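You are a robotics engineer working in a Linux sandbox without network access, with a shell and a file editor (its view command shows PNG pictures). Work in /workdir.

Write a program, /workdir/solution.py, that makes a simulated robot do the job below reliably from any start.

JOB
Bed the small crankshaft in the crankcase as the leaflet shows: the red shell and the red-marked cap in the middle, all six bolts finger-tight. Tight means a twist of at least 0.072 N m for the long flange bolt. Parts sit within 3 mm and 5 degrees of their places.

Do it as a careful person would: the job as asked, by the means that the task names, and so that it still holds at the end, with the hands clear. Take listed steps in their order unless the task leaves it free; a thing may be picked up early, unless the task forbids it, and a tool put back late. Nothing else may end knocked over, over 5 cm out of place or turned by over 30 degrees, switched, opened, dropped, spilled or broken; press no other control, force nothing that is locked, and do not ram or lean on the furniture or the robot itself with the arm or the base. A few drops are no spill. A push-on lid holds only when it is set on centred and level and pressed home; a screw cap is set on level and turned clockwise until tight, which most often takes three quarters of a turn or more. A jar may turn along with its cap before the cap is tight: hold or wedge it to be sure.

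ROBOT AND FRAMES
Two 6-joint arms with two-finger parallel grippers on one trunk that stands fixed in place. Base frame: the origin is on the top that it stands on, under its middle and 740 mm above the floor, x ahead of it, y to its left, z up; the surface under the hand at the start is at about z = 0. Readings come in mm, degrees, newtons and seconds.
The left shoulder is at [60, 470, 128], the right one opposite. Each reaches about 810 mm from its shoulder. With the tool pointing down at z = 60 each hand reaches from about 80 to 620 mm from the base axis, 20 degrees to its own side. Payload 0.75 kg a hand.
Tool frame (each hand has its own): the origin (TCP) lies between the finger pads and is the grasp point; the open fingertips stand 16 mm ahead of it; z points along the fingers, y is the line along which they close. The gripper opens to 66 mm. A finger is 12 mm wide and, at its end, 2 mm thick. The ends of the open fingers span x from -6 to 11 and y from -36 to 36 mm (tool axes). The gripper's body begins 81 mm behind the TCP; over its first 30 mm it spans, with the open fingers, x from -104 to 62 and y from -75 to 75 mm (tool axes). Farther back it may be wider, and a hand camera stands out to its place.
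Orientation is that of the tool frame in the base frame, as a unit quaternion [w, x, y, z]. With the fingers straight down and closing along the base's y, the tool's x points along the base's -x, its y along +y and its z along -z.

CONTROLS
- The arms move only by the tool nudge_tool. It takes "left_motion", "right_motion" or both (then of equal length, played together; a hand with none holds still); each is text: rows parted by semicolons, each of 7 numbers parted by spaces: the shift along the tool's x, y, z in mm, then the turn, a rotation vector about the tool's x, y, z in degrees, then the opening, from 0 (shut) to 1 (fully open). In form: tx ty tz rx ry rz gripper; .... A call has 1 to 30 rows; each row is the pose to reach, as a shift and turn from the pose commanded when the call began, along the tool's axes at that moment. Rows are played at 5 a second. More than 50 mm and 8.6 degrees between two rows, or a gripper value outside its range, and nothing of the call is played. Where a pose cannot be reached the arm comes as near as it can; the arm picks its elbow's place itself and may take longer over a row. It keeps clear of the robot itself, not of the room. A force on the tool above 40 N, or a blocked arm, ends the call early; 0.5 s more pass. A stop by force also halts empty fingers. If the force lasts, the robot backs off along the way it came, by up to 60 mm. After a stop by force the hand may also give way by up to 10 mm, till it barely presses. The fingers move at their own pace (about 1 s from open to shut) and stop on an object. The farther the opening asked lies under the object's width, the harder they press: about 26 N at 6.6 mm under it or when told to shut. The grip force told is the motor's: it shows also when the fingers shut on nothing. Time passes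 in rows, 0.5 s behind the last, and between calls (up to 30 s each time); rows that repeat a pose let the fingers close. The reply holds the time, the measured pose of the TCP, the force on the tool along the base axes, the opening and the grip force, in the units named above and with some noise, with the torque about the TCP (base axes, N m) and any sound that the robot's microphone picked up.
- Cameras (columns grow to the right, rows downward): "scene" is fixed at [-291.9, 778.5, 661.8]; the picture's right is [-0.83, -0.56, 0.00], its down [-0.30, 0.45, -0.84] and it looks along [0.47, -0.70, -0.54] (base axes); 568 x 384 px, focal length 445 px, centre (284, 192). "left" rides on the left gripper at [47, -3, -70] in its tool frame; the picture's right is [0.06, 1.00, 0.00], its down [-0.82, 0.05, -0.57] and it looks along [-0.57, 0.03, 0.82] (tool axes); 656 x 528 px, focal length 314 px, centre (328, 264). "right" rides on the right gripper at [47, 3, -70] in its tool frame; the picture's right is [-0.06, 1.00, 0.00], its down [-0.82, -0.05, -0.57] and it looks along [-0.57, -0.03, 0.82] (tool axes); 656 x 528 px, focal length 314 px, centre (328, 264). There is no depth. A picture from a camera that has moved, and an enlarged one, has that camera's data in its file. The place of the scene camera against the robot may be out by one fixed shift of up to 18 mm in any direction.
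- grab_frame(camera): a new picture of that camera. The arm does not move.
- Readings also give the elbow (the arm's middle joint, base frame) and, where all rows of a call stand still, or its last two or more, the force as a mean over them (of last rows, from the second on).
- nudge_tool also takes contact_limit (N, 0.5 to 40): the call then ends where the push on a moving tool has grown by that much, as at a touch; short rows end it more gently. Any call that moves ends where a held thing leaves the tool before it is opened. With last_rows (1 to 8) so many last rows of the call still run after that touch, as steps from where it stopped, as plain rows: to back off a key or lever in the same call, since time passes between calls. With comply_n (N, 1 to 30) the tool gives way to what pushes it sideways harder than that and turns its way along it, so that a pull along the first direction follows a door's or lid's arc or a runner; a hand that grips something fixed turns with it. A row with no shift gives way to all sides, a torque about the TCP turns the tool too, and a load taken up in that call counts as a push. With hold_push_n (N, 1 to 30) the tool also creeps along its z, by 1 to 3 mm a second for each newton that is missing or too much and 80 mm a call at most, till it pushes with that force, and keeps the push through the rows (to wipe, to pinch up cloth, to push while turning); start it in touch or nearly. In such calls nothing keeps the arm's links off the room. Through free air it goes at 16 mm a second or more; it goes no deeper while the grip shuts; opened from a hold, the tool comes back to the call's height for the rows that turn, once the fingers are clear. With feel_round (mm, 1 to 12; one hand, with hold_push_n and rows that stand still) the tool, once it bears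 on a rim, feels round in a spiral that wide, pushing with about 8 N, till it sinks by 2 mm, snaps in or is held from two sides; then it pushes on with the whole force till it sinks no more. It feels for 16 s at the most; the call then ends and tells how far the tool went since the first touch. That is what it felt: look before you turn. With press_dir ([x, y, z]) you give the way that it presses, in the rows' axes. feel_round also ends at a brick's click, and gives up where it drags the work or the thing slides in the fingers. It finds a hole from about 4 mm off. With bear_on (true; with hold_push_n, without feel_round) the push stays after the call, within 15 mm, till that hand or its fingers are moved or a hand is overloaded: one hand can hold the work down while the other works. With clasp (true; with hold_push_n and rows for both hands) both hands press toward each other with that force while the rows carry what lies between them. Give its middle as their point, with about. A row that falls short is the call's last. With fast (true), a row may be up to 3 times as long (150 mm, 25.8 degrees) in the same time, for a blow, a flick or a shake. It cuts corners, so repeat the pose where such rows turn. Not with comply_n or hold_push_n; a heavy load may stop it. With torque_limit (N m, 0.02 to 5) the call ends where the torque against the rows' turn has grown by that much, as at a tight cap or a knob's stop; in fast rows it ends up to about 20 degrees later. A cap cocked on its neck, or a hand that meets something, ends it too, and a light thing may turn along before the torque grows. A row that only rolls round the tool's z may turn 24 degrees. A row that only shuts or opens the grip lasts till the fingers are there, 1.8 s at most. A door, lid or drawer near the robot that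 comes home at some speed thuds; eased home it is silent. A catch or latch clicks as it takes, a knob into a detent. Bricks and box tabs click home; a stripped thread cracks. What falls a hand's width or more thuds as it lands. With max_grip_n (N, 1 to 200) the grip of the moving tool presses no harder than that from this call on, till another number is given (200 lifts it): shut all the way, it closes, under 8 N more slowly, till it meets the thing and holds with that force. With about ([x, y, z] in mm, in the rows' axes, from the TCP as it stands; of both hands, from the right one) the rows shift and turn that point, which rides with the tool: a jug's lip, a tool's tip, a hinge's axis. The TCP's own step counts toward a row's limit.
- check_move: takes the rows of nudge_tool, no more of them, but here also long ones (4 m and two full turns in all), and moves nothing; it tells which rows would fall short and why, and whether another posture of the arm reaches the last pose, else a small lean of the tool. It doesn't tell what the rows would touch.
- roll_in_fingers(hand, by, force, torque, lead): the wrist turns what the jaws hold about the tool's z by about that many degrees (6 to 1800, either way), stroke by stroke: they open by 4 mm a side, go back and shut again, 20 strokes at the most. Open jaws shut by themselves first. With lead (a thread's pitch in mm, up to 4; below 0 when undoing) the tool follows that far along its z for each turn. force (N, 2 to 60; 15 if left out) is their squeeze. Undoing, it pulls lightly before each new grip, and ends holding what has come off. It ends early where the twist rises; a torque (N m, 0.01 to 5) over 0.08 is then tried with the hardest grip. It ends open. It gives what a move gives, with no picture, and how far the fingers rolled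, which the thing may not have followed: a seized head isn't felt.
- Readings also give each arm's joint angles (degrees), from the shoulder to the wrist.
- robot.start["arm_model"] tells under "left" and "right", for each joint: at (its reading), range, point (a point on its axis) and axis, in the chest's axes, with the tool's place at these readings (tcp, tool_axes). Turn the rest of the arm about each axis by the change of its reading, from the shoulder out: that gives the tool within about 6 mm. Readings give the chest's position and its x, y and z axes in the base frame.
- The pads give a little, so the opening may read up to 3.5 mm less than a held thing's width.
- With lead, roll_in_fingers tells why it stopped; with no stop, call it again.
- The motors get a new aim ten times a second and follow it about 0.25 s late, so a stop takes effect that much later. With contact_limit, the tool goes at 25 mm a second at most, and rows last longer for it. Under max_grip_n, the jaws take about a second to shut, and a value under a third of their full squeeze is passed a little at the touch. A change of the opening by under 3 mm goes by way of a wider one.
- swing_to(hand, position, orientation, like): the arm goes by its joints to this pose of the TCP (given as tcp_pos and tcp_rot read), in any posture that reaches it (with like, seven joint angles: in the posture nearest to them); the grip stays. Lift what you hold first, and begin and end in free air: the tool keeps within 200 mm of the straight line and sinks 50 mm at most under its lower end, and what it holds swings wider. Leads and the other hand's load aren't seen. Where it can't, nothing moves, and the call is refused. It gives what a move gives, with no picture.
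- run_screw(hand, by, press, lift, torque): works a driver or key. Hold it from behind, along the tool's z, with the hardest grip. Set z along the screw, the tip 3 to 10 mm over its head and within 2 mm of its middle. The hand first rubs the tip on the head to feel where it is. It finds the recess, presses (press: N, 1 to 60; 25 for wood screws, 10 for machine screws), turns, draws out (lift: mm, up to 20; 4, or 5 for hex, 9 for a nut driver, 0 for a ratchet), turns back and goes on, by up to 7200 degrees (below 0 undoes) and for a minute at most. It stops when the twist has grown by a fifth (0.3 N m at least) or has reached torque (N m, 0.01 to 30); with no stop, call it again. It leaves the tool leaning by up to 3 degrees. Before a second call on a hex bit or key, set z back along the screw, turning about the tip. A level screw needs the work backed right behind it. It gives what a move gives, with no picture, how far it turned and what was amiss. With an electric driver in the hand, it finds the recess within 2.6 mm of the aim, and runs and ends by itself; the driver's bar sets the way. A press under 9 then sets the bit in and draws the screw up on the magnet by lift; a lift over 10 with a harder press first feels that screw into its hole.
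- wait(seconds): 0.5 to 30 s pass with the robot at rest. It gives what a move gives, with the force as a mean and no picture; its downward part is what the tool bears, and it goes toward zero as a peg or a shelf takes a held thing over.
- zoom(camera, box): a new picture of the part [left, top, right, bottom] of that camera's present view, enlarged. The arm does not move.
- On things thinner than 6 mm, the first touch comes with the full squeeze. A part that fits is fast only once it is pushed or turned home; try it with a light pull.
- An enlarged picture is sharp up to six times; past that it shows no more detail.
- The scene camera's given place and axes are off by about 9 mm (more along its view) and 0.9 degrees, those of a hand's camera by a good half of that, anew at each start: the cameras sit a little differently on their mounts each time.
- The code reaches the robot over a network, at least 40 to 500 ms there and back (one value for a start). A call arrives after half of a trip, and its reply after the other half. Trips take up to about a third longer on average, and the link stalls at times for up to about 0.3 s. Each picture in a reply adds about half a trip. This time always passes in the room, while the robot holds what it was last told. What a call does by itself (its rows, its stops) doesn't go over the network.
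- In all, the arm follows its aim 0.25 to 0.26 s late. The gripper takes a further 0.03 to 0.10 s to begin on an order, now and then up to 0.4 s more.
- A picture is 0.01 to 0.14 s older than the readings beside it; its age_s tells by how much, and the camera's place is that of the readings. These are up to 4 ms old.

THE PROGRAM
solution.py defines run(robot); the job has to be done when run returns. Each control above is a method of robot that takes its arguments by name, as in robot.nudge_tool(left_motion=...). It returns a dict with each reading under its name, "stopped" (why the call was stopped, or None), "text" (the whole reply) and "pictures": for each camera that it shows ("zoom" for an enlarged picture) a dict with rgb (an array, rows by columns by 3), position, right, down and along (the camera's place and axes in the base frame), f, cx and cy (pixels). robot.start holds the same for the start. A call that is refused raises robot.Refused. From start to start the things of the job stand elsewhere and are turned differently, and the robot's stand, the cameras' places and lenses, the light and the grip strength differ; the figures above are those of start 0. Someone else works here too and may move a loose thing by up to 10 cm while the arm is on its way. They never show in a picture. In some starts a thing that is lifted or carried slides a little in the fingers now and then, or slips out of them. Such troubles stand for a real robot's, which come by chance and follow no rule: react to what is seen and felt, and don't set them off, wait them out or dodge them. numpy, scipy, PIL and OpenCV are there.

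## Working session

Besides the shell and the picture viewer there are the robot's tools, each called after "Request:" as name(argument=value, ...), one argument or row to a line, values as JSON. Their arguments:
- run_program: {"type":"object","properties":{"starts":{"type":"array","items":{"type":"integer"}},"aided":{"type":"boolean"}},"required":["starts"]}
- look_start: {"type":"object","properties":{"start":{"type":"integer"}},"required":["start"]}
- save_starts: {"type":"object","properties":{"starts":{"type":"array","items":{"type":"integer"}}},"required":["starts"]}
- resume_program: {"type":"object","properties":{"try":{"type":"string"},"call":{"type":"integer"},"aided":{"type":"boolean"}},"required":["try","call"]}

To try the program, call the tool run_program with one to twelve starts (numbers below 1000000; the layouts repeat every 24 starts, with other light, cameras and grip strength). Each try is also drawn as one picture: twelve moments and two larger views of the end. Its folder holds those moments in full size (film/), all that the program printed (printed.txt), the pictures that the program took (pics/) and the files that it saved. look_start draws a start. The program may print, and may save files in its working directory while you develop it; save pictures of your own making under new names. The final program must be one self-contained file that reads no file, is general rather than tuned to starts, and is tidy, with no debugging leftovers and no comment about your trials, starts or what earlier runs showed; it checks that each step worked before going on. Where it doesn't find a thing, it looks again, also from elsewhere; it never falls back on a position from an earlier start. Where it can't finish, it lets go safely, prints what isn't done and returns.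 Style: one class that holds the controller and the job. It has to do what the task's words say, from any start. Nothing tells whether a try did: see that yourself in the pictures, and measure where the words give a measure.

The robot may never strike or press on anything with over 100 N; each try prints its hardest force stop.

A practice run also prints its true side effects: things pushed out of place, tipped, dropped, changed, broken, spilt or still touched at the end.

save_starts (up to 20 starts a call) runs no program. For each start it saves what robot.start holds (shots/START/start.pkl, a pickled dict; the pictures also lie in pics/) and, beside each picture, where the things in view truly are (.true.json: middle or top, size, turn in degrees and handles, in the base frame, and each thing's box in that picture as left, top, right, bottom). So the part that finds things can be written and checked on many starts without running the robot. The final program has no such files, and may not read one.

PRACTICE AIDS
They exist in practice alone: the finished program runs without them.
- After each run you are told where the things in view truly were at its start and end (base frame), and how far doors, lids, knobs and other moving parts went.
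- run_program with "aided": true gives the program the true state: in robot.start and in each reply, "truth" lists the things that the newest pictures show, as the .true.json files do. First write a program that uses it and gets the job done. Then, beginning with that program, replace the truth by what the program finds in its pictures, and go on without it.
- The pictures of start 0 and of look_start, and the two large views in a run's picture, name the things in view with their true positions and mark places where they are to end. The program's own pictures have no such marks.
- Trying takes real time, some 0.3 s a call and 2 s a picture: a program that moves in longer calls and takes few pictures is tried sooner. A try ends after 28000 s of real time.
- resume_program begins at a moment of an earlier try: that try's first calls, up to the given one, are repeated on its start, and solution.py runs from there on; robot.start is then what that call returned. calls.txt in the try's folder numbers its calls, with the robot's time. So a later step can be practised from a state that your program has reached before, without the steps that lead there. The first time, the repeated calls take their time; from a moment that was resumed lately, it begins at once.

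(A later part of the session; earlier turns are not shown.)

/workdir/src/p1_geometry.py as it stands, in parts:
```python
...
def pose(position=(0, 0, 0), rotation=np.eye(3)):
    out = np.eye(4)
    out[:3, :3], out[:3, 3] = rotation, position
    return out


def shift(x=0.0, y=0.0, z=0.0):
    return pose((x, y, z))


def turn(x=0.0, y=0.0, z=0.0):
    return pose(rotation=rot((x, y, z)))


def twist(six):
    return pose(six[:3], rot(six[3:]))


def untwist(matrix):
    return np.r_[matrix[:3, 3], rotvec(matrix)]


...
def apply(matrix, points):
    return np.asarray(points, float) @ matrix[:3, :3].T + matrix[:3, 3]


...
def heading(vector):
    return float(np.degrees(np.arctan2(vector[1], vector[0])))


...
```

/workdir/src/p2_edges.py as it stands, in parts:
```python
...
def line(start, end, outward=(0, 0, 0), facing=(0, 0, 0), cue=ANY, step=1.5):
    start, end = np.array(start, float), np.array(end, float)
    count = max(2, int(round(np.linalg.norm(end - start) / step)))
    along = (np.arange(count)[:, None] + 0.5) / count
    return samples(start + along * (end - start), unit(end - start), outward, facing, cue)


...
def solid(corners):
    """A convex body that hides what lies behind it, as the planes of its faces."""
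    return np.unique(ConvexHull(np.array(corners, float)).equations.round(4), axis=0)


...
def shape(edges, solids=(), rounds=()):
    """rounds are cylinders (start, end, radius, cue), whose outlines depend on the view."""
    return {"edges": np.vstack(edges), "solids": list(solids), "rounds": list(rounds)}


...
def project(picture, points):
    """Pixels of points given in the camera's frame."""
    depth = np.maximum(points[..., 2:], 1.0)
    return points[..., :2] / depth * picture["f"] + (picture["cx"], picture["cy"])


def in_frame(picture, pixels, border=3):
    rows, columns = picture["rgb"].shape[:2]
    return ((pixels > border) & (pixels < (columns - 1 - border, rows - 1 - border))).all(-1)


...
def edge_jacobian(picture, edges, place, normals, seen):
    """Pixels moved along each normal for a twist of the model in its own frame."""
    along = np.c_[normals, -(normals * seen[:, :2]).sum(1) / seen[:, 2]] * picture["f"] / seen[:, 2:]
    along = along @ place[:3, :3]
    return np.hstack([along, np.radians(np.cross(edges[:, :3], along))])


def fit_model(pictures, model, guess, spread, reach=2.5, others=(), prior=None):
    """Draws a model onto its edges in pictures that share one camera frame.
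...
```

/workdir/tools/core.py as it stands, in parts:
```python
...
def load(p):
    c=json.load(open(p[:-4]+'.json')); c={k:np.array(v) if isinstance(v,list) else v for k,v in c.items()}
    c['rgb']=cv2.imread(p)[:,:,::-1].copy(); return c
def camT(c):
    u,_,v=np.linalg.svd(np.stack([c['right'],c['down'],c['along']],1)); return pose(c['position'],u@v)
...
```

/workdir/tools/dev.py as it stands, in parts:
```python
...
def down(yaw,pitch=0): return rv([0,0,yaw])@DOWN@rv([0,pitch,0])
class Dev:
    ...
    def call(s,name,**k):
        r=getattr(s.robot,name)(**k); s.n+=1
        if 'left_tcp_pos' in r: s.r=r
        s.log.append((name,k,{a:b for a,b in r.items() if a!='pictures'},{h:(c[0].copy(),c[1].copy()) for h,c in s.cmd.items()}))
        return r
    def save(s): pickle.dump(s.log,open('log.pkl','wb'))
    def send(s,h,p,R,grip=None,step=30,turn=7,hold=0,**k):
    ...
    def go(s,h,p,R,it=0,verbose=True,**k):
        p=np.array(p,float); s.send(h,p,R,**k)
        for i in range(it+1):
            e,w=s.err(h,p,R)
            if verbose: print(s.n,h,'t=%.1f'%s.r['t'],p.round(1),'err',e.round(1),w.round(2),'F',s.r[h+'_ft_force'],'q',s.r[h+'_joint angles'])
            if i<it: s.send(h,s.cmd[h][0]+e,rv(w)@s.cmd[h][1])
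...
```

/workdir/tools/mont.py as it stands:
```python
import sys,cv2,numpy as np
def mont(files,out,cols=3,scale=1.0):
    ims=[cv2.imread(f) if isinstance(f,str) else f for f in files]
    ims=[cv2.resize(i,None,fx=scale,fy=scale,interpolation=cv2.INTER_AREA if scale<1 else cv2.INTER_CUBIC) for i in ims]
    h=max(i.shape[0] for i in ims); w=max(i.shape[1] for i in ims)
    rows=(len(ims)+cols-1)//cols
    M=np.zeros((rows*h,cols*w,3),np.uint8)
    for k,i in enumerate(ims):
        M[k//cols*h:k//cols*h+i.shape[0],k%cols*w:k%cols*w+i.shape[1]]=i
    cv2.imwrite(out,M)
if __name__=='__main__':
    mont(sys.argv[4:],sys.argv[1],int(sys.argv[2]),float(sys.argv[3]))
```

View /workdir/view/m1.png

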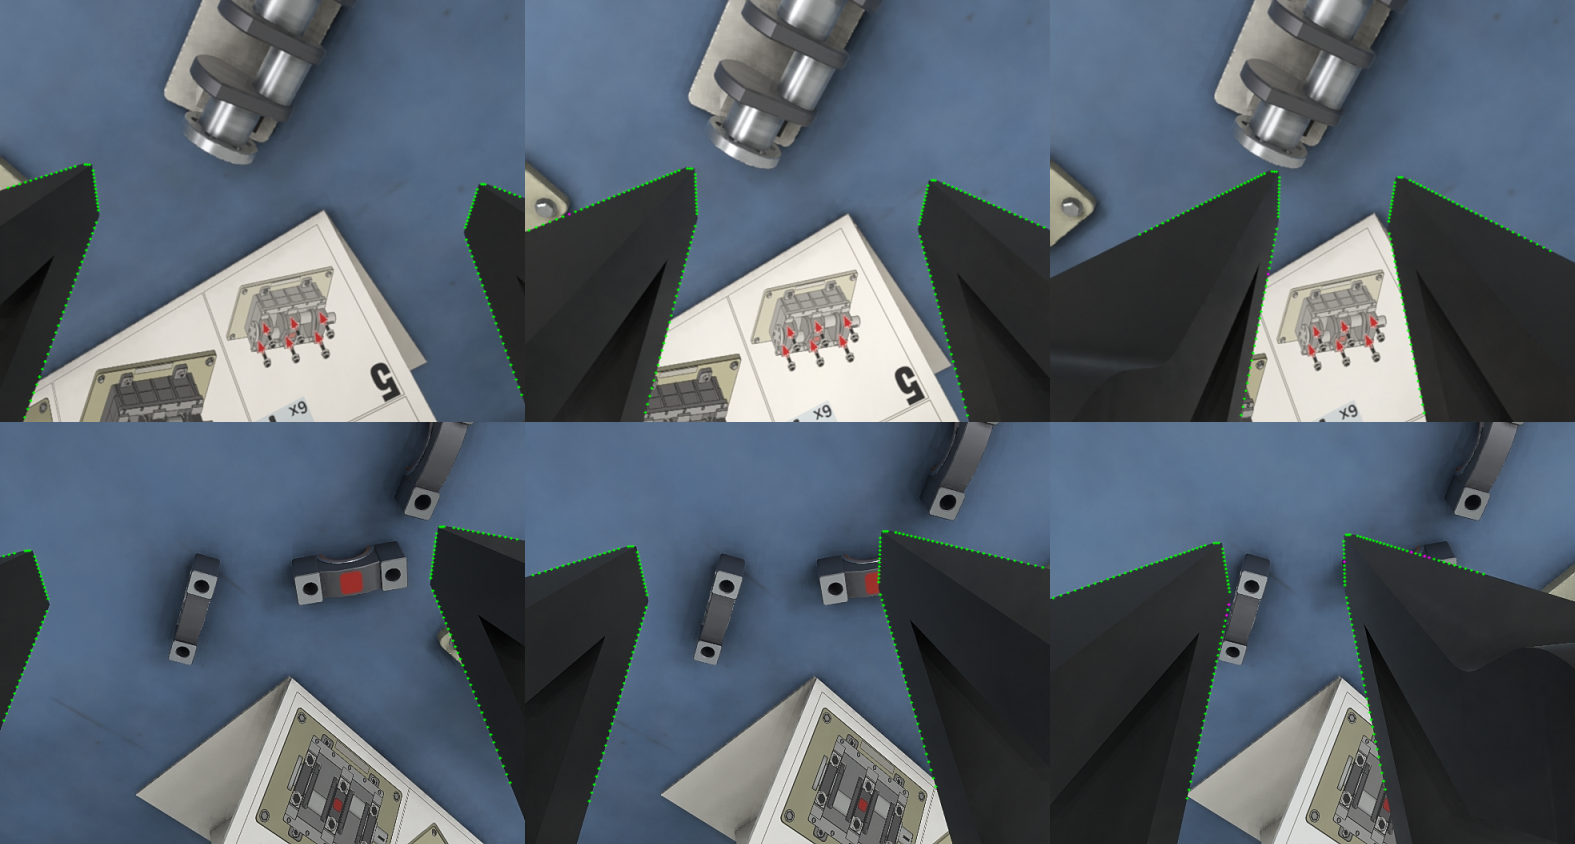

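```bash
cd /workdir; cp /tmp/e2.py tools/fitfingers.py; cp /tmp/e.py tools/fitfingers0.py
cat > src/p3_models.py <<'E'


# ---------------------------------------------------------------- the parts
# All frames have y along the crankshaft and z up. The crankcase's origin is the middle of the
# middle bearing, on the parting plane; the flywheel end is -y and the label lies at -x.

SADDLES = (-66.0, 0.0, 66.0)
BOLT_X = 26.5
CASE_HOLES = np.array([(x, y, 0) for y in SADDLES for x in (-BOLT_X, BOLT_X)]
                      + [(x, y, 0) for y in (-66, -33, 0, 33, 66) for x in (-54.5, 54.5)], float)


def crankcase_shape():
    edges = [arc(hole, 4.0 if index < 6 else 2.5, cue=DARK) for index, hole in enumerate(CASE_HOLES)]
    solids = []
    for y in SADDLES:
        half = 9 if y else 11
        edges += [arc((0, y + side * half, 0), 17, X, -Z, (5, 175), step=2.5) for side in (-1, 1)]
        for s in (-1, 1):
            solids += [box((s * 36.3, s * 50.2), (y - half, y + half), (-1, 5)),
                       box((s * 17, s * 44), (y - half, y + half), (-30, 0))]
            edges += [line((s * 18, y + side * half, 0), (s * 35, y + side * half, 0), step=2) for side in (-1, 1)]
    for s in (-1, 1):
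        solids.append(box((s * 44, s * 59), (-75, 75), (-6, 0)))
        edges.append(line((s * 59, -70, 0), (s * 59, 70, 0), step=3))
        edges += [line((s * 44, side * 13, 0), (s * 44, side * 55, 0), step=2.5) for side in (-1, 1)]
    return shape(edges, solids)


def finger_shape(gap):
    """Both fingers in the tool frame: the outline that the hand's camera sees."""
    edges, solids = [], []
    for s, y, thick in ((-1, gap / 2 - 0.07, 1.76), (1, gap / 2 - 0.07, 1.53)):
        def corner(near, outer, back):
            return (8.4 + 0.2 * back if near else -1.5 - 0.36 * back,
                    s * (y + thick + 0.445 * back if outer else y + 0.1 * back), 16 - back)
        edges += [line(corner(1, 0, 0), corner(0, 0, 0), -s * Y, cue=DARK, step=0.7),
                  line(corner(1, 0, 0), corner(1, 1, 0), Z, cue=DARK, step=0.4),
                  line(corner(1, 1, 1), corner(1, 1, 30), s * Y, cue=DARK, step=1),
                  line(corner(0, 0, 1), corner(0, 0, 35), -s * Y, cue=DARK, step=1)]
        solids += [solid([corner(near, outer, back) for near in (0, 1) for outer in (0, 1) for back in (0, 85)]),
                   box((0, 22), (s * (y + 8), s * (y + 60)), (-65, -32))]
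    return {**shape(edges), "hiders": {"solids": solids, "margin": -0.8}}


CASE = crankcase_shape()
E
cat > src/p4_search.py <<'E'


# ---------------------------------------------------------------- finding things in a picture

def plan_view(picture, camera, height, centre, half, scale):
    """The picture laid onto a level plane: colours, what it covers, and x and y of its pixels."""
    steps = np.arange(-half, half, 1 / scale)
    xs, ys = np.meshgrid(centre[0] + steps, centre[1] + steps)
    seen = apply(inv(camera), np.dstack([xs, ys, np.full_like(xs, height)]))
    pixels = project(picture, seen)
    smooth = cv2.GaussianBlur(picture["rgb"].astype(np.float32), (0, 0), 0.6)
    colours = cv2.remap(smooth, pixels.astype(np.float32), None, cv2.INTER_LINEAR, borderMode=cv2.BORDER_REPLICATE)
    return colours, in_frame(picture, pixels, 1) & (seen[..., 2] > 20), xs, ys


def dark_spots(picture, camera, height, centre, half, radius, least=0.22):
    """Round dark spots of about this radius on a level plane: rows of x, y, z and contrast."""
    scale = 6 / radius
    colours, covered, xs, ys = plan_view(picture, camera, height, centre, half, scale)
    light = colours.max(2)
    inner, near = cv2.GaussianBlur(light, (0, 0), 2.2), cv2.GaussianBlur(light, (0, 0), 1.0)
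    ring = np.sort([np.roll(near, (round(8.6 * np.sin(a)), round(8.6 * np.cos(a))), (0, 1))
                    for a in np.arange(12) * np.pi / 6], axis=0)
    contrast = np.where(covered, (ring[1] + ring[5] - 2 * inner) / (ring[1] + ring[5] + 16), 0)
    contrast = cv2.GaussianBlur(np.where(ring[1] > 1.15 * inner, contrast, 0).astype(np.float32), (0, 0), 1.2)
    peaks = (contrast == ndimage.maximum_filter(contrast, 11)) & (contrast > least)
    spots = np.c_[xs[peaks], ys[peaks], np.full(peaks.sum(), height), contrast[peaks]]
    return spots[np.argsort(-spots[:, 3])]


def fit_points(picture, points, pixels, place, spread, tolerances):
    """Draws model points onto the nearest of the pixels; gives the pose and how many matched."""
    prior, stiff, close = place.copy(), np.diag(1 / np.array(spread, float) ** 2), []
    for tolerance in tolerances:
        seen = apply(place, points)
        gaps = (pixels[None] - project(picture, seen)[:, None]) * seen[:, 2, None, None] / picture["f"]
        nearest = np.linalg.norm(gaps, axis=2).argmin(1)
        gaps = gaps[np.arange(len(points)), nearest]
        close = np.linalg.norm(gaps, axis=1) < tolerance
        if close.sum() < 2:
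            break
        jacobian = np.vstack([edge_jacobian(picture, points[close], place, np.tile(axis, (close.sum(), 1)), seen[close])
                              * seen[close, 2:] / picture["f"] for axis in np.eye(2)])
        place = place @ twist(np.linalg.solve(jacobian.T @ jacobian + stiff, jacobian.T @ gaps[close].T.ravel()
                                              - stiff @ untwist(inv(prior) @ place)))
    return place, int(np.sum(close))


def find_crankcase(picture, camera, others):
    """The crankcase's pose in the camera's frame, from its holes; either end may come first."""
    large = dark_spots(picture, camera, 70, (150, 0), 190, 4.0)[:16]
    small = dark_spots(picture, camera, 70, (150, 0), 190, 2.5, 0.15)[:40]
    pixels = project(picture, apply(inv(camera), np.vstack([large, small])[:, :3]))
    trials = []
    for a, b in itertools.combinations(large[:, :3], 2):
        size = np.linalg.norm(a - b) / (2 * BOLT_X)
        if 0.75 < size < 1.3:
            for y in SADDLES:
                place = inv(camera) @ pose((a + b) / 2, rot(Z * heading(b - a)))
                place[:3, 3] /= size
                trials.append(fit_points(picture, CASE_HOLES, pixels, place @ shift(y=-y),
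                                         (20, 20, 20, 4, 4, 5), (7, 7, 5, 4, 3, 2, 1.5)))
    fits = [fit_model([picture], CASE, place, (5, 5, 8, 3, 3, 3), 2.0, others)
            for place, count in sorted(trials, key=lambda trial: -trial[1])[:4] if count >= 6]
    fits = [fit for fit in fits if fit[1] > 0.6 and fit[2] > 200]
    return max(fits, key=lambda fit: fit[1] * fit[2]) if fits else None
E
cat > tools/armdata.py <<'E'
import sys,pickle,glob; sys.path.insert(0,'/workdir/tools')
from core import *
def quat(q): return Rotation.from_quat([q[1],q[2],q[3],q[0]]).as_matrix()
def collect(run,s):
    d=pickle.load(open(f'shots/{s}/start.pkl','rb')); L=pickle.load(open(run+'/log.pkl','rb'))
    mount={h:inv(pose(d[h+'_tcp_pos'],quat(d[h+'_tcp_rot'])))@camT(d['pictures'][h]) for h in('left','right')}
    files={h:sorted(glob.glob(run+f'/pics/*_{h}.png'))[1:] for h in mount}
    T={}
    for h in mount:
        c=d['pictures'][h]
        T[h]=max((fit_model([c],finger_shape(66),inv(mount[h])@shift(x,y),[6,6,6,.3,.3,.3],4,prior=inv(mount[h])) for x in(-5,0,5) for y in(-5,0,5)),key=lambda f:f[1])[0]
    out=[];rd=None;cm=None
    for n,k,r,cmd in L:
        if n=='nudge_tool': rd=r;cm=cmd
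        if n=='grab_frame':
            h=k['camera'];c=load(files[h].pop(0)); f=find_crankcase(c,camT(c),[(finger_shape(66)['hiders'],T[h])])
            if f is None: print('miss',h,len(out)); continue
            M=f[0]
            if (camT(c)@M)[0,0]<0: M=M@turn(z=180); f=fit_model([c],CASE,M,[5]*6,1,[(finger_shape(66)['hiders'],T[h])])
            out.append(dict(h=h,M=f[0],share=f[1],n=f[2],info=f[3],read=camT(c)@inv(mount[h]),rd=rd,cmd=cm[h],T=T[h],mount=mount[h]))
    return out
if __name__=='__main__':
    out=collect(sys.argv[1],int(sys.argv[2])); pickle.dump(out,open(sys.argv[1]+'/views.pkl','wb'))
    for o in out[::3]:
        W=o['read']@inv(o['T'])@o['M']; print(o['h'][0],round(o['share'],2),o['n'],untwist(W).round(1),o['rd'][o['h']+'_joint angles'],np.sqrt(np.diag(np.linalg.inv(o['info']))).round(2)[[2,3]],np.linalg.norm(o['read'][:3,3]-o['rd'][o['h']+'_tcp_pos']).round(1))
E
time python3 tools/armdata.py runs/007_start7 7
```

```text
l 0.93 413 [142.    9.9  71.3  -4.6   4.4  -4.9] [78.0, 34.1, 0.0, 47.4, -0.7, 98.9, -1.4] [0.18 0.21] 0.9
l 0.97 384 [142.7  15.9  71.9  -5.    4.2  -3.2] [78.5, 28.5, 0.0, 68.6, -0.6, 83.7, -1.4] [0.1  0.12] 0.5
l 0.82 591 [134.7   9.1  71.6  -4.3   4.8  -4.3] [82.4, 24.0, 0.0, 60.8, -0.7, 95.6, 42.7] [0.14 0.14] 0.3
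l 0.99 530 [137.5  17.2  68.   -3.4   5.7  -3.9] [85.5, 26.2, 0.0, 72.7, -9.7, 87.4, -58.2] [0.07 0.09] 0.3
l 0.9 583 [133.8   8.2  74.   -4.6   4.4  -5.1] [80.6, 26.2, 0.0, 54.6, -1.0, 102.1, -8.1] [0.16 0.16] 0.7
l 0.95 520 [136.   11.9  72.1  -4.7   4.8  -3.1] [83.4, 18.6, 0.0, 80.6, -0.9, 81.5, -36.2] [0.08 0.11] 0.4
l 0.9 533 [133.3   9.9  77.9  -4.9   4.5  -3.8] [77.3, 15.1, 0.0, 76.2, -0.4, 89.3, 45.4] [0.12 0.14] 0.5
l 0.77 609 [129.3   7.8  77.7  -5.1   4.2  -4.6] [77.1, 14.0, 0.0, 70.9, -0.7, 95.2, -23.9] [0.19 0.16] 0.4
l 0.82 588 [136.    8.5  69.7  -4.2   5.   -4.7] [83.9, 25.8, 0.0, 59.1, -0.7, 95.8, 36.4] [0.14 0.13] 0.3
l 0.92 577 [140.6  14.6  67.4  -4.    5.7  -5.4] [82.3, 40.6, 0.0, 40.8, -7.4, 111.6, -28.4] [0.1  0.12] 0.4
l 0.95 446 [145.6   6.6  69.9  -5.6   5.2  -5.5] [80.6, 50.5, 0.0, 21.0, 3.4, 119.9, -2.6] [0.17 0.2 ] 0.7
l 0.97 354 [142.7  10.5  70.6  -5.    4.   -3.6] [81.1, 26.8, 0.0, 66.2, 3.7, 81.5, -18.2] [0.19 0.19] 0.5
r 0.96 571 [ 1.638e+02  2.900e+01  7.190e+01 -5.000e-01 -9.000e-01  1.000e-01] [81.8, 21.8, 0.0, 75.0, -1.1, 84.1, 2.2] [0.1  0.08] 0.8
r 0.97 469 [ 1.633e+02  3.070e+01  7.270e+01 -2.000e-01 -1.000e+00  1.000e-01] [80.8, 33.6, 0.0, 57.3, -1.1, 90.3, 0.7] [0.09 0.09] 1.1
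r 0.92 513 [164.9  27.2  71.2  -0.7  -0.8   0. ] [81.3, 16.2, 0.0, 73.4, -1.0, 91.6, 37.0] [0.22 0.13] 0.5
r 0.98 490 [163.5  30.   71.7  -0.2  -0.8   0.2] [80.1, 27.7, 0.0, 65.2, -2.6, 85.9, -62.0] [0.09 0.1 ] 1.5
r 0.99 549 [164.   27.9  71.6  -0.7  -0.9   0. ] [79.0, 35.7, 0.0, 50.9, 3.1, 105.7, 24.3] [0.1  0.11] 0.9
r 0.97 481 [165.2  27.9  72.6  -0.4  -1.   -0.3] [84.9, 23.6, 0.0, 70.8, -10.7, 94.8, -37.2] [0.1 0.1] 0.5
r 0.94 599 [164.7  28.4  72.2  -0.5  -1.    0. ] [82.1, 13.9, 0.0, 83.6, -2.9, 82.5, 14.1] [0.15 0.09] 0.9
r 0.9 571 [164.7  28.5  71.4  -0.4  -0.9   0.2] [85.2, 12.8, 0.0, 80.7, -2.9, 85.8, 5.4] [0.19 0.11] 0.9
r 0.96 418 [164.8  28.8  72.4  -0.4  -1.   -0.2] [85.2, 29.4, 0.0, 54.9, -2.9, 94.7, -17.2] [0.21 0.15] 1.0
r 0.93 551 [ 1.658e+02  2.850e+01  7.170e+01 -1.000e-01 -9.000e-01 -2.000e-01] [84.3, 10.4, 0.0, 77.2, -2.7, 91.8, -44.0] [0.18 0.13] 1.0
r 0.9 580 [165.1  27.2  71.7  -0.6  -0.8  -0. ] [84.5, 9.8, 0.0, 82.8, -3.7, 84.5, 29.6] [0.21 0.11] 0.8
l 0.78 483 [165.7  -2.2  90.1  -8.7  -1.2   1.7] [41.5, 20.1, 0.0, 80.1, 53.1, 84.1, -102.2] [0.17 0.09] 0.8
real	1m19.694s
user	0m59.319s
sys	0m6.542s
```

```bash
cd /workdir; cat > tools/armfit.py <<'E'
import sys,pickle; sys.path.insert(0,'/workdir/tools')
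from core import *
from scipy.optimize import least_squares
np.set_printoptions(suppress=True,linewidth=200,precision=2)
SH={'left':np.array([60,470,128.]),'right':np.array([60,-470,128.])}
LINK=[(0,0,0),(0,0,0),(59.5,0,300),(0,0,300),(0,0,0),(0,0,0)];AX=[Z,Y,Y,Z,Y,Z]
def frames(h,q):
    M=pose(SH[h]);F=[]
    for l,a,x in zip(LINK,AX,q): M=M@pose(l,rot(a*x));F.append(M)
    return F
def fk(h,q): return frames(h,q)[-1]@shift(z=200)
def ik(h,T):
    w=T[:3,3]-200*T[:3,2]-SH[h]; q1=heading(w); r=np.hypot(w[0],w[1]); D=np.hypot(r,w[2]); a=np.hypot(59.5,300); off=np.degrees(np.arctan2(59.5,300))
    bend=np.degrees(np.arccos(np.clip((D*D-a*a-300**2)/(2*a*300),-1,1)))
    q2=np.degrees(np.arctan2(r,w[2])-np.arctan2(300*np.sin(np.radians(bend)),a+300*np.cos(np.radians(bend))))-off; q3=bend+off
    R=(rot(Z*q1)@rot(Y*(q2+q3))).T@T[:3,:3]
    return np.r_[q1,q2,q3,Rotation.from_matrix(R).as_euler('ZYZ',degrees=True)]
def grav(h,q):
    F=frames(h,q); ms=[(1,.8,(20,0,200)),(2,.75,(0,0,170)),(4,.3,(0,0,30)),(5,.6,(-5,0,100))]
    return np.array([sum(np.cross(apply(F[k],c)-F[j][:3,3],-Z*9.81e-3*m)@(F[j][:3,:3]@AX[j]) for k,m,c in ms if k>=j) for j in range(6)])
if __name__=='__main__':
  V=pickle.load(open(sys.argv[1]+'/views.pkl','rb'))
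  V=[v for v in V if v['share']>.8]
  for v in V: v['q']=ik(v['h'],v['read']); v['g']=grav(v['h'],v['q']); v['qc']=ik(v['h'],pose(v['cmd'][0],v['cmd'][1]))
  print(V[0]['q'],V[0]['rd']['left_joint angles'],V[0]['g'])
  def model(name):
    def res(x):
        C=pose(x[:3],rot(Z*x[3]));out=[]
        for v in V:
            p=x[4:34] if v['h']=='left' else x[34:]
            dq=p[:6]+(p[12:18]*v['g'] if 'flex' in name else 0)+(p[18:24]*np.sign(v['g']) if 'lash' in name else 0)
            Tt=fk(v['h'],v['q']+dq)
            if 'base' in name: Tt=pose(SH[v['h']])@twist(p[24:30])@pose(-SH[v['h']])@Tt
            M=v['T']@twist(p[6:12])@inv(Tt)@C
            out.append(untwist(inv(v['M'])@M)*[1,1,1,2,2,2])
        return np.r_[np.concatenate(out),x[4:]*np.tile([.05]*6+[.2,.2,.2,1,1,1]+[.1]*6+[.1]*6+[.05,.05,.05,.2,.2,.2],2)]
    r=least_squares(res,np.r_[160,20,72,0,np.zeros(60)]);e=r.fun[:-60].reshape(-1,6)/[1,1,1,2,2,2]
    print(name,r.x[:4]);hl=np.array([v['h']=='left' for v in V])
    for m,p in((hl,r.x[4:34]),(~hl,r.x[34:])): print('  rms',e[m].std(0),'off',p[:6],'eye',p[6:12],'flex',p[12:18],'lash',p[18:24],'base',p[24:])
    return r.x,e
  for n in('off','flex','flex lash','flex base'): x,e=model(n)
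  C=pose(x[:3],rot(Z*x[3]))
  for v in V[:30]:
    print(v['h'][0],v['q'].round(0),ik(v['h'],C@inv(v['M'])@v['T'])-v['q'],(v['qc']-v['q']).round(1))
E
python3 tools/armfit.py runs/007_start7
```

```text
[-78.06  34.46  46.78   0.64  99.18   1.42] [78.0, 34.1, 0.0, 47.4, -0.7, 98.9, -1.4] [ 0.    8.44  3.88 -0.01  0.02  0.  ]
off [153.56  33.66  73.36   0.83]
  rms [0.55 0.92 0.91 0.22 0.14 0.19] off [-0.86  0.5  -0.1   5.26  3.82 -5.44] eye [-0.42 -0.15  1.54 -0.32  0.02  0.01] flex [ 0.  0. -0. -0.  0.  0.] lash [ 0.  0. -0. -0. -0. -0.] base [-0.  0.  0. -0. -0.  0.]
  rms [0.44 0.72 0.65 0.12 0.07 0.18] off [ 0.68  0.46 -0.33  0.83 -0.45 -0.19] eye [-0.92 -0.66  3.85  0.21  0.06  0.  ] flex [0. 0. 0. 0. 0. 0.] lash [0. 0. 0. 0. 0. 0.] base [0. 0. 0. 0. 0. 0.]
flex [155.13  34.73  72.12   0.79]
  rms [0.52 0.89 0.87 0.2  0.14 0.19] off [-0.67  0.87  3.04  5.26  3.99 -5.22] eye [-0.56 -0.09 -0.35 -0.31  0.11  0.01] flex [ 0.   -0.05 -0.83 -0.62  2.04  0.78] lash [-0.  0.  0.  0.  0. -0.] base [ 0.  0.  0.  0. -0.  0.]
  rms [0.44 0.67 0.6  0.13 0.06 0.18] off [ 0.56  1.19 -2.03  0.78 -0.41 -0.28] eye [-1.01 -0.51  3.69  0.25  0.1   0.  ] flex [ 0.   -0.05  0.34 -0.31  0.4  -0.41] lash [0. 0. 0. 0. 0. 0.] base [0. 0. 0. 0. 0. 0.]
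flex lash [154.67  34.89  72.26   0.76]
  rms [0.48 0.88 0.87 0.2  0.15 0.19] off [-0.71  0.63  2.59  5.24  4.   -5.31] eye [-0.63 -0.02 -0.6  -0.3   0.09  0.01] flex [-0.   -0.05 -0.88  0.15  1.52  0.05] lash [ 0.    0.16  0.65 -0.04  0.04  0.12] base [ 0. -0.  0.  0.  0.  0.]
  rms [0.42 0.63 0.59 0.12 0.07 0.18] off [ 0.6   0.97 -1.76  0.81 -0.55 -0.16] eye [-0.97 -0.58  3.91  0.24  0.1   0.  ] flex [-0.   -0.05  0.39  0.27 -2.74 -0.47] lash [-0.    0.24 -0.44 -0.05  0.23  0.04] base [0. 0. 0. 0. 0. 0.]
flex base [154.66  34.87  71.17   0.71]
  rms [0.5  0.89 0.87 0.2  0.14 0.19] off [-0.76  1.23  2.72  5.4   3.87 -5.27] eye [-0.61 -0.09  0.56 -0.29  0.09  0.01] flex [ 0.   -0.08 -0.78 -0.86  1.94  0.67] lash [ 0. -0.  0. -0.  0. -0.] base [-0.02  1.41 -0.49  0.05  0.18 -0.05]
  rms [0.43 0.65 0.6  0.14 0.06 0.18] off [ 0.55  2.13 -2.05  0.91 -0.57 -0.16] eye [-1.   -0.49  3.97  0.26  0.08  0.  ] flex [-0.   -0.08  0.3  -0.56  0.57 -0.4 ] lash [ 0. -0. -0.  0.  0. -0.] base [ 0.01 -1.41  0.48  0.39 -0.2   0.03]
l [-78.  34.  47.   1.  99.   1.] [-0.62 -0.93  2.28  5.07  2.56 -5.43] [ 0.   0.2 -0.1 -0.6 -0.5  0.5]
l [-78.  35.  47.   1.  99.   2.] [-0.64 -0.13  1.03  5.05  3.07 -5.24] [-0.3 -1.3  1.3 -0.6 -0.7 -0.1]
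l [-78.  34.  49.   1.  98.   2.] [-0.52  0.13  0.7   4.86  3.28 -5.07] [-0.2 -1.4  0.8 -0.5 -0.4 -0.2]
l [-79.  29.  69.   1.  84.   1.] [-0.48  0.5  -0.13  4.81  3.96 -4.84] [ 0.1 -1.3  0.8 -0.5 -0.4  0.1]
l [-82.  31.  49.   1. 105.  -2.] [-0.55 -0.02  1.06  5.    2.95 -5.09] [ 0.   0.8 -1.8 -0.7  1.  -0.1]
l [-82.  33.  56.   1.  90.  -2.] [-0.71 -0.08  0.76  5.14  3.46 -5.21] [ 0.2 -0.   1.1 -0.7 -0.6  0.1]
l [-82.  24.  61.   1.  96. -43.] [-0.68  0.03  0.78  5.07  3.13 -5.04] [-0.1 -1.1  0.3 -0.7  0.3 -0.4]
l [-82.  25.  59.   1.  96. -43.] [-0.69 -0.12  0.9   5.08  3.28 -5.19] [ 0.2  0.6 -0.9 -0.7  0.4 -0. ]
l [-82.  26.  58.   1.  96. -43.] [-0.7   0.07  0.74  5.11  3.26 -5.23] [ 0.1  0.5 -0.9 -0.7  0.4 -0.2]
l [-86.  26.  73.  10.  88.  58.] [-0.61  0.41  0.14  5.11  3.71 -5.4 ] [ 0.  -1.2  0.5 -0.7 -0.4  0.9]
l [-84.  22.  61.   1.  98.   9.] [-0.52  0.31  0.46  4.92  3.51 -4.65] [ 0.5 -1.1 -0.4 -0.6 -0.1 -0.2]
l [-79.  20.  79.   1.  80. -10.] [-0.66  0.18  0.29  5.01  3.7  -4.63] [ 0.6 -0.3  0.6 -0.6 -0.1  0.2]
l [-81.  26.  54.   1. 102.   8.] [-0.33  0.11  0.91  4.69  3.13 -5.28] [ 0.2  0.3 -0.6 -0.5  0.1  0.5]
l [-81.  27.  52.   1. 104.   8.] [-0.4   0.39  0.07  4.72  3.8  -4.94] [ 0.2  0.1 -0.3 -0.5 -0.1  0.4]
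l [-81.  27.  52.   1. 103.   9.] [-0.33  0.43 -0.1   4.63  3.9  -4.88] [ 0.6 -0.2  0.8 -0.5 -0.4  0.4]
l [-83.  19.  80.   1.  82.  36.] [-0.53  0.38  0.19  5.02  3.87 -4.9 ] [ 0.1 -1.   0.5 -0.9 -0.2  0.7]
l [-81.  29.  49.   1. 102.  49.] [-0.61  0.24  0.58  4.98  3.56 -5.14] [ 0.6  0.7 -1.2 -0.7  0.6  0.5]
l [-71.  40.  38. -13. 108. -72.] [-0.73  0.04  0.82  5.13  3.12 -5.03] [ 0.5 -1.6  1.2 -0.6 -0.5 -0.2]
l [-77.  15.  76.   0.  89. -45.] [-0.71  0.21  0.47  5.15  3.51 -5.18] [-0.  -0.9  0.4 -0.4 -0.1  0.4]
l [-77.  14.  78.   0.  89. -45.] [-0.74  0.2   0.52  5.2   3.28 -5.18] [ 0.2 -0.8  0.3 -0.4 -0.1  0.7]
l [-77.  13.  79.   0.  89. -45.] [-0.69  0.08  0.64  5.19  3.22 -5.16] [-0.  -0.7  0.3 -0.5 -0.   0.4]
l [-82.  17.  70.   1.  96.  17.] [-0.39  0.18  0.43  4.81  3.64 -4.74] [ 0.   0.5 -0.6 -0.6 -0.1 -0.2]
l [-84.  26.  59.   1.  96. -36.] [-0.77  0.15  0.57  5.11  3.38 -5.55] [ 0.7 -0.9  0.  -0.7  0.1  0.6]
l [-84.  26.  59.   1.  97. -36.] [-0.7   0.11  0.67  5.06  3.28 -5.18] [ 0.6 -0.4 -1.2 -0.7  0.5  0.5]
l [-84.  26.  58.   1.  97. -37.] [-0.49 -0.09  0.99  5.02  3.1  -5.15] [ 0.  -0.6 -0.6 -0.7  0.2 -0.1]
l [-82.  41.  40.   7. 112.  29.] [-0.61  0.31  0.28  4.84  3.62 -5.65] [ 0.5  0.1 -0.  -0.4 -0.3  0.3]
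l [-82.  34.  53.   1.  94.  40.] [-0.55  0.37  0.13  5.1   3.88 -5.3 ] [ 0.7 -1.6  1.1 -1.1 -0.8  0.4]
l [-83.  35.  52.   1.  93.  66.] [-0.59  0.34  0.3   5.09  3.76 -5.55] [-0.1  0.2 -0.3 -0.8 -0.1  0.4]
l [-81.  51.  19.  -3. 121.   2.] [-0.73 -2.22  6.06  4.89  0.89 -5.63] [  4.6   2.9  -8.2 -10.3   7.6 -47.1]
l [-81.  49.  25.  -4. 117.   2.] [-0.69 -0.95  1.91  4.98  2.25 -5.48] [  4.3   5.3 -13.9 -10.2  10.5 -47.2]
```

```bash
cd /workdir
cat > solution.py <<'E'
import sys; sys.path.insert(0,'/workdir/tools')
from dev import *
import armfit as A
def run(robot):
    d=Dev(robot); rng=np.random.default_rng(1)
    d.go('left',[200,300,250],down(-45)); d.go('right',[200,-300,250],down(45))
    def show(h,tag):
        p,R=d.pose(h); q=A.ik(h,A.pose(p,R)); qc=A.ik(h,A.pose(*d.cmd[h]))
        print(tag,'t=%.1f'%d.r['t'],'e',(p-d.cmd[h][0]).round(1),'dq',(q-qc).round(2),'q',q.round(2),'F',d.r[h+'_ft_force'])
    for h,yaw in(('left',0),('right',0)):
        R=down(yaw); P=np.array([150,0,140.])
        d.go(h,P+[0,0,40],R,verbose=False); show(h,'arrive')
        d.send(h,P,R); show(h,'down')
        for s in(.5,.5,1,2,4):
            d.call('wait',seconds=s); show(h,'wait')
        for ax in range(3):
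            for st in(1,1,1,1,-1,-1,-1,-1,-1,-1):
                d.send(h,d.cmd[h][0]+np.eye(3)[ax]*st*1.5,R,hold=2); show(h,'step %d %d'%(ax,st))
        for k in range(3):
            d.send(h,P+rng.normal(0,12,3),R); d.send(h,P,R); show(h,'back')
            q0=A.ik(h,A.pose(P,R)); T0=A.pose(P,R); rows=[]
            for i in range(14):
                T=A.inv(T0)@A.fk(h,q0+(-1)**i*np.array([1,1.6,1.6,1.2,1.2,1.2])*max(0,1-i/12)); rows.append(np.r_[A.untwist(T),1])
            d.call('nudge_tool',**{h+'_motion':'; '.join(' '.join('%.3f'%x for x in row) for row in rows)}); show(h,'dither')
            d.call('wait',seconds=2); show(h,'wait')
        d.go(h,[200,300 if h=='left' else -300,250],down(0),verbose=False)
    d.save()
E
```

```text
(no output)
```

Request:
run_program(
  starts=[7],
)

```text
start 7: the program crashed; ended at 55 s after 42 calls; force stops 0; side effects: none; picture: runs/008_start7/film.png
truly, at the start (base frame, mm): small crankshaft middle [226.0, 350.0, 42.0], turned -65.0 degrees; copper bearing shell middle [20.0, 312.0, 21.0], turned -83.0 degrees; narrow main cap middle [155.0, -191.0, 14.0], turned -63.0 degrees; red bearing shell middle [33.0, 209.0, 21.0], turned -83.0 degrees; wide main cap middle [242.0, -173.0, 14.0], turned -128.0 degrees; copper bearing shell middle [27.0, 260.0, 21.0], turned -83.0 degrees; narrow main cap middle [332.0, -232.0, 14.0], turned -66.0 degrees; long flange bolt middle [10.0, -195.0, 29.0], turned -105.0 degrees; long flange bolt middle [55.0, -206.0, 29.0], turned -105.0 degrees; long flange bolt middle [-1.0, -239.0, 29.0], turned -105.0 degrees; long flange bolt middle [43.0, -251.0, 29.0], turned -105.0 degrees; long flange bolt middle [-13.0, -284.0, 29.0], turned -105.0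 degrees; long flange bolt middle [31.0, -295.0, 29.0], turned -105.0 degrees; leaflet middle [446.0, 65.0, 133.0], turned -94.0 degrees; crankshaft holder middle [230.0, 341.0, 19.0], turned -65.0 degrees; long bolt holder middle [21.0, -245.0, 15.0], turned -105.0 degrees
truly, at the end (base frame, mm): small crankshaft middle [226.0, 350.0, 42.0], turned -65.0 degrees; copper bearing shell middle [20.0, 312.0, 21.0], turned -83.0 degrees; narrow main cap middle [155.0, -191.0, 14.0], turned -63.0 degrees; red bearing shell middle [33.0, 209.0, 21.0], turned -83.0 degrees; wide main cap middle [242.0, -173.0, 14.0], turned -128.0 degrees; copper bearing shell middle [27.0, 260.0, 21.0], turned -83.0 degrees; narrow main cap middle [332.0, -232.0, 14.0], turned -66.0 degrees; long flange bolt middle [10.0, -195.0, 29.0], turned -105.0 degrees; long flange bolt middle [55.0, -206.0, 29.0], turned -105.0 degrees; long flange bolt middle [-1.0, -239.0, 29.0], turned -105.0 degrees; long flange bolt middle [43.0, -251.0, 29.0], turned -105.0 degrees; long flange bolt middle [-13.0, -284.0, 29.0], turned -105.0 degrees; long flange bolt middle [31.0, -295.0, 29.0], turned -105.0 degrees; leaflet middle [446.0, 65.0, 133.0], turned -94.0 degrees; long bolt holder middle [21.0, -245.0, 15.0], turned -105.0 degrees; shell holder middle [27.0, 260.0, 12.0], turned -83.0 degrees
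 0.07 -0.48  0.61  0.57 -0.24 -0.11] q [-79.51  25.01  71.49   0.57  83.4  -79.69] F [-2.0, 11.0, -2.7]
step 2 1 t=43.1 e [2.2 2.  0.5] dq [ 0.07 -0.43  0.59  0.57 -0.27 -0.11] q [-79.51  25.02  71.24   0.57  83.64 -79.69] F [-1.1, 10.9, -2.4]
step 2 1 t=44.3 e [ 2.1  1.8 -0.2] dq [ 0.05 -0.37  0.64  0.57 -0.37 -0.12] q [-79.53  25.04  71.05   0.57  83.81 -79.7 ] F [-1.6, 10.1, -3.0]
step 2 1 t=45.5 e [ 1.9  2.2 -1.5] dq [ 0.03 -0.35  0.86  0.59 -0.5  -0.15] q [-79.55  25.03  71.03   0.59  83.95 -79.73] F [-1.4, 7.7, -1.8]
step 2 1 t=46.6 e [ 1.8  2.6 -2.1] dq [ 0.01 -0.26  0.83  0.63 -0.33 -0.17] q [-79.57  25.09  70.76   0.63  84.38 -79.75] F [-1.3, 7.5, -2.9]
step 2 -1 t=47.8 e [ 2.   1.8 -0.4] dq [ 0.03 -0.29  0.54  0.59 -0.25 -0.14] q [-79.55  25.09  70.72   0.59  84.2  -79.72] F [0.4, 4.0, -0.5]
step 2 -1 t=48.9 e [2.  0.9 0.8] dq [-0.01 -0.39  0.48  0.64 -0.44 -0.19] q [-79.59  25.02  70.89   0.64  83.74 -79.77] F [-0.9, 3.2, 1.0]
step 2 -1 t=50.0 e [2.2 0.1 2.3] dq [ 0.   -0.34  0.1   0.62 -0.23 -0.18] q [-79.57  25.11  70.75   0.62  83.68 -79.75] F [0.4, -0.4, 1.6]
step 2 -1 t=51.2 e [ 2.1 -0.5  3.5] dq [-0.01 -0.33 -0.14  0.6  -0.1  -0.19] q [-79.59  25.16  70.73   0.6   83.54 -79.77] F [0.6, -3.0, 1.9]
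step 2 -1 t=52.4 e [2.2 0.1 3.8] dq [ 0.01 -0.46  0.01  0.6  -0.13 -0.17] q [-79.56  25.06  71.12   0.6   83.25 -79.75] F [1.6, -2.6, 2.7]
step 2 -1 t=53.5 e [ 2.1 -0.6  4.7] dq [-0.01 -0.42 -0.22  0.58 -0.05 -0.19] q [-79.58  25.13  71.11   0.58  83.07 -79.76] F [1.6, -2.0, 2.7]
back t=55.0 e [3.3 2.3 0.1] dq [ 0.21 -0.43  0.67  0.57 -0.35 -0.09] q [-78.95  24.54  72.38   0.57  82.98 -79.25] F [-1.6, 11.5, -2.5]
Traceback (most recent call last):
  File "solution.py", line 24, in run
    d.call('nudge_tool',**{h+'_motion':'; '.join(' '.join('%.3f'%x for x in row) for row in rows)}); show(h,'dither')
    ~~~~~~^^^^^^^^^^^^^^^^^^^^^^^^^^^^^^^^^^^^^^^^^^^^^^^^^^^^^^^^^^^^^^^^^^^^^^^^^^^^^^^^^^^^^^^^^
  File "/workdir/tools/dev.py", line 14, in call
    r=getattr(s.robot,name)(**k); s.n+=1
Refused: row 2 steps farther than a row can; nothing moved
```

```bash
cd /workdir; head -48 runs/008_start7/printed.txt | tail -46 | sed 's/  */ /g'; sed -n '49,56p' runs/008_start7/printed.txt | sed 's/  */ /g'
```

```text
arrive t=7.3 e [ 0.8 2.5 -1.1] dq [-0.06 -0.42 0.89 0.49 -0.32 0.06] q [-79.22 24.08 65.68 0.49 90.38 -79.1 ] F [-0.1, 5.4, -1.0]
down t=8.2 e [ 1.4 -0.4 4.4] dq [-0.07 -0.57 0.07 0.55 -0.3 -0.02] q [-79.23 24.4 71.77 0.55 83.02 -79.18] F [-0.6, -1.3, 2.7]
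wait t=9.3 e [ 1.4 -0.4 3.9] dq [-0.07 -0.55 0.14 0.55 -0.39 -0.02] q [-79.23 24.41 71.85 0.55 82.94 -79.18] F [0.1, -0.8, 3.2]
wait t=10.3 e [ 1.4 -0.7 3.1] dq [-0.09 -0.39 0.03 0.57 -0.33 -0.04] q [-79.25 24.58 71.73 0.57 82.99 -79.2 ] F [0.0, -0.3, 1.9]
wait t=11.9 e [ 1.4 -0.6 2.7] dq [-0.09 -0.4 0.13 0.57 -0.42 -0.04] q [-79.25 24.57 71.83 0.57 82.91 -79.2 ] F [-0.2, 0.4, 2.9]
wait t=14.4 e [ 1.3 -0.5 2.2] dq [-0.1 -0.33 0.11 0.59 -0.36 -0.06] q [-79.26 24.64 71.81 0.59 82.97 -79.22] F [-0.4, 0.2, 1.4]
wait t=19.0 e [ 1.1 -0.4 1.5] dq [-0.13 -0.26 0.13 0.62 -0.34 -0.09] q [-79.29 24.71 71.83 0.62 82.99 -79.25] F [0.8, 1.6, 2.1]
step 0 1 t=20.1 e [-0.4 -0.3 1.4] dq [-0.31 -0.34 0.27 0.62 -0.4 -0.27] q [-79.29 24.69 71.88 0.62 82.96 -79.25] F [0.1, 2.3, 1.2]
step 0 1 t=21.2 e [-1.8 -0.2 1.3] dq [-0.47 -0.41 0.42 0.62 -0.47 -0.43] q [-79.28 24.68 71.92 0.62 82.93 -79.24] F [-0.9, 2.8, 0.7]
step 0 1 t=22.4 e [-2. 0.9 1. ] dq [-0.43 -0.55 0.69 0.52 -0.47 -0.49] q [-79.06 24.61 72.09 0.52 82.97 -79.12] F [-3.1, 9.1, -1.6]
step 0 1 t=23.5 e [-2.4 1.1 0.3] dq [-0.49 -0.42 0.62 0.57 -0.31 -0.56] q [-78.95 24.79 71.93 0.57 83.17 -79.01] F [-3.0, 10.4, -3.3]
step 0 -1 t=24.7 e [-0.8 1. 0.4] dq [-0.31 -0.34 0.46 0.57 -0.24 -0.37] q [-78.94 24.82 71.87 0.57 83.2 -79. ] F [-1.2, 5.2, -1.0]
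step 0 -1 t=25.8 e [0.7 0.8 0.4] dq [-0.13 -0.23 0.3 0.57 -0.17 -0.2 ] q [-78.94 24.86 71.8 0.57 83.23 -79.01] F [-0.4, 3.6, -0.3]
step 0 -1 t=27.0 e [2.2 0.7 0.4] dq [ 0.05 -0.23 0.3 0.54 -0.29 -0.02] q [-78.93 24.8 71.9 0.54 83.08 -79. ] F [-0.2, -0.9, 0.1]
step 0 -1 t=28.1 e [3.6 0.6 0.3] dq [ 0.21 -0.15 0.19 0.54 -0.26 0.03] q [-78.95 24.82 71.89 0.54 83.07 -79.13] F [1.3, -1.2, 1.5]
step 0 -1 t=29.3 e [ 3.7 -0.1 0.3] dq [ 0.21 -0. -0.05 0.55 -0.17 0.03] q [-79.13 24.91 71.75 0.55 83.13 -79.31] F [0.1, -2.4, 0.9]
step 0 -1 t=30.4 e [ 3. -0.7 0.1] dq [ 0.11 0.1 -0.18 0.55 -0.14 -0.07] q [-79.4 24.95 71.72 0.55 83.12 -79.58] F [1.9, -6.0, 2.4]
step 1 1 t=31.6 e [ 2.5 -1.1 -1.7] dq [ 0.03 0.38 -0.28 0.59 -0.09 -0.16] q [-79.45 24.91 72.12 0.59 82.98 -79.64] F [2.1, -6.2, 1.3]
step 1 1 t=32.7 e [ 2. -1.4 -4.3] dq [-0.01 0.67 -0.25 0.52 -0.17 -0.19] q [-79.46 24.9 72.65 0.52 82.71 -79.64] F [2.9, -9.6, 1.3]
step 1 1 t=33.9 e [ 1.7 -1.3 -7.3] dq [-0.06 0.89 -0.02 0.56 -0.39 -0.25] q [-79.47 24.81 73.37 0.56 82.3 -79.67] F [1.7, -11.3, 0.9]
step 1 1 t=35.0 e [ 1.2 -1.6 -6.9] dq [-0.13 0.92 -0.14 0.56 -0.3 -0.32] q [-79.51 24.53 73.74 0.56 82.21 -79.7 ] F [3.0, -11.6, 1.0]
step 1 -1 t=36.2 e [ 1.2 0.2 -6.8] dq [-0.09 0.55 0.43 0.56 -0.5 -0.28] q [-79.5 24.46 73.82 0.56 82.19 -79.69] F [1.1, -2.9, -2.7]
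step 1 -1 t=37.4 e [ 0.8 2.3 -6.4] dq [-0.1 0.17 0.96 0.58 -0.54 -0.29] q [-79.54 24.4 73.86 0.58 82.34 -79.74] F [-0.5, 3.7, -2.6]
step 1 -1 t=38.5 e [ 1.7 2.2 -3.9] dq [ 0.03 -0.1 0.91 0.52 -0.56 -0.15] q [-79.45 24.44 73.3 0.52 82.51 -79.63] F [-0.2, 7.6, -2.7]
step 1 -1 t=39.7 e [ 1.6 2. -0.4] dq [-0.01 -0.34 0.62 0.59 -0.27 -0.2 ] q [-79.53 24.51 72.52 0.59 82.98 -79.71] F [-1.2, 8.9, -2.5]
step 1 -1 t=40.9 e [2.1 2.3 0.8] dq [ 0.06 -0.5 0.65 0.57 -0.25 -0.12] q [-79.48 24.67 72.04 0.57 83.2 -79.66] F [-0.8, 10.3, -2.4]
step 1 -1 t=42.0 e [2.2 2.2 0.8] dq [ 0.07 -0.48 0.61 0.57 -0.24 -0.11] q [-79.51 25.01 71.49 0.57 83.4 -79.69] F [-2.0, 11.0, -2.7]
step 2 1 t=43.1 e [2.2 2. 0.5] dq [ 0.07 -0.43 0.59 0.57 -0.27 -0.11] q [-79.51 25.02 71.24 0.57 83.64 -79.69] F [-1.1, 10.9, -2.4]
step 2 1 t=44.3 e [ 2.1 1.8 -0.2] dq [ 0.05 -0.37 0.64 0.57 -0.37 -0.12] q [-79.53 25.04 71.05 0.57 83.81 -79.7 ] F [-1.6, 10.1, -3.0]
step 2 1 t=45.5 e [ 1.9 2.2 -1.5] dq [ 0.03 -0.35 0.86 0.59 -0.5 -0.15] q [-79.55 25.03 71.03 0.59 83.95 -79.73] F [-1.4, 7.7, -1.8]
step 2 1 t=46.6 e [ 1.8 2.6 -2.1] dq [ 0.01 -0.26 0.83 0.63 -0.33 -0.17] q [-79.57 25.09 70.76 0.63 84.38 -79.75] F [-1.3, 7.5, -2.9]
step 2 -1 t=47.8 e [ 2. 1.8 -0.4] dq [ 0.03 -0.29 0.54 0.59 -0.25 -0.14] q [-79.55 25.09 70.72 0.59 84.2 -79.72] F [0.4, 4.0, -0.5]
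step 2 -1 t=48.9 e [2. 0.9 0.8] dq [-0.01 -0.39 0.48 0.64 -0.44 -0.19] q [-79.59 25.02 70.89 0.64 83.74 -79.77] F [-0.9, 3.2, 1.0]
step 2 -1 t=50.0 e [2.2 0.1 2.3] dq [ 0. -0.34 0.1 0.62 -0.23 -0.18] q [-79.57 25.11 70.75 0.62 83.68 -79.75] F [0.4, -0.4, 1.6]
step 2 -1 t=51.2 e [ 2.1 -0.5 3.5] dq [-0.01 -0.33 -0.14 0.6 -0.1 -0.19] q [-79.59 25.16 70.73 0.6 83.54 -79.77] F [0.6, -3.0, 1.9]
step 2 -1 t=52.4 e [2.2 0.1 3.8] dq [ 0.01 -0.46 0.01 0.6 -0.13 -0.17] q [-79.56 25.06 71.12 0.6 83.25 -79.75] F [1.6, -2.6, 2.7]
step 2 -1 t=53.5 e [ 2.1 -0.6 4.7] dq [-0.01 -0.42 -0.22 0.58 -0.05 -0.19] q [-79.58 25.13 71.11 0.58 83.07 -79.76] F [1.6, -2.0, 2.7]
back t=55.0 e [3.3 2.3 0.1] dq [ 0.21 -0.43 0.67 0.57 -0.35 -0.09] q [-78.95 24.54 72.38 0.57 82.98 -79.25] F [-1.6, 11.5, -2.5]
Traceback (most recent call last):
 File "solution.py", line 24, in run
 d.call('nudge_tool',**{h+'_motion':'; '.join(' '.join('%.3f'%x for x in row) for row in rows)}); show(h,'dither')
 ~~~~~~^^^^^^^^^^^^^^^^^^^^^^^^^^^^^^^^^^^^^^^^^^^^^^^^^^^^^^^^^^^^^^^^^^^^^^^^^^^^^^^^^^^^^^^^^
 File "/workdir/tools/dev.py", line 14, in call
 r=getattr(s.robot,name)(**k); s.n+=1
Refused: row 2 steps farther than a row can; nothing moved
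```

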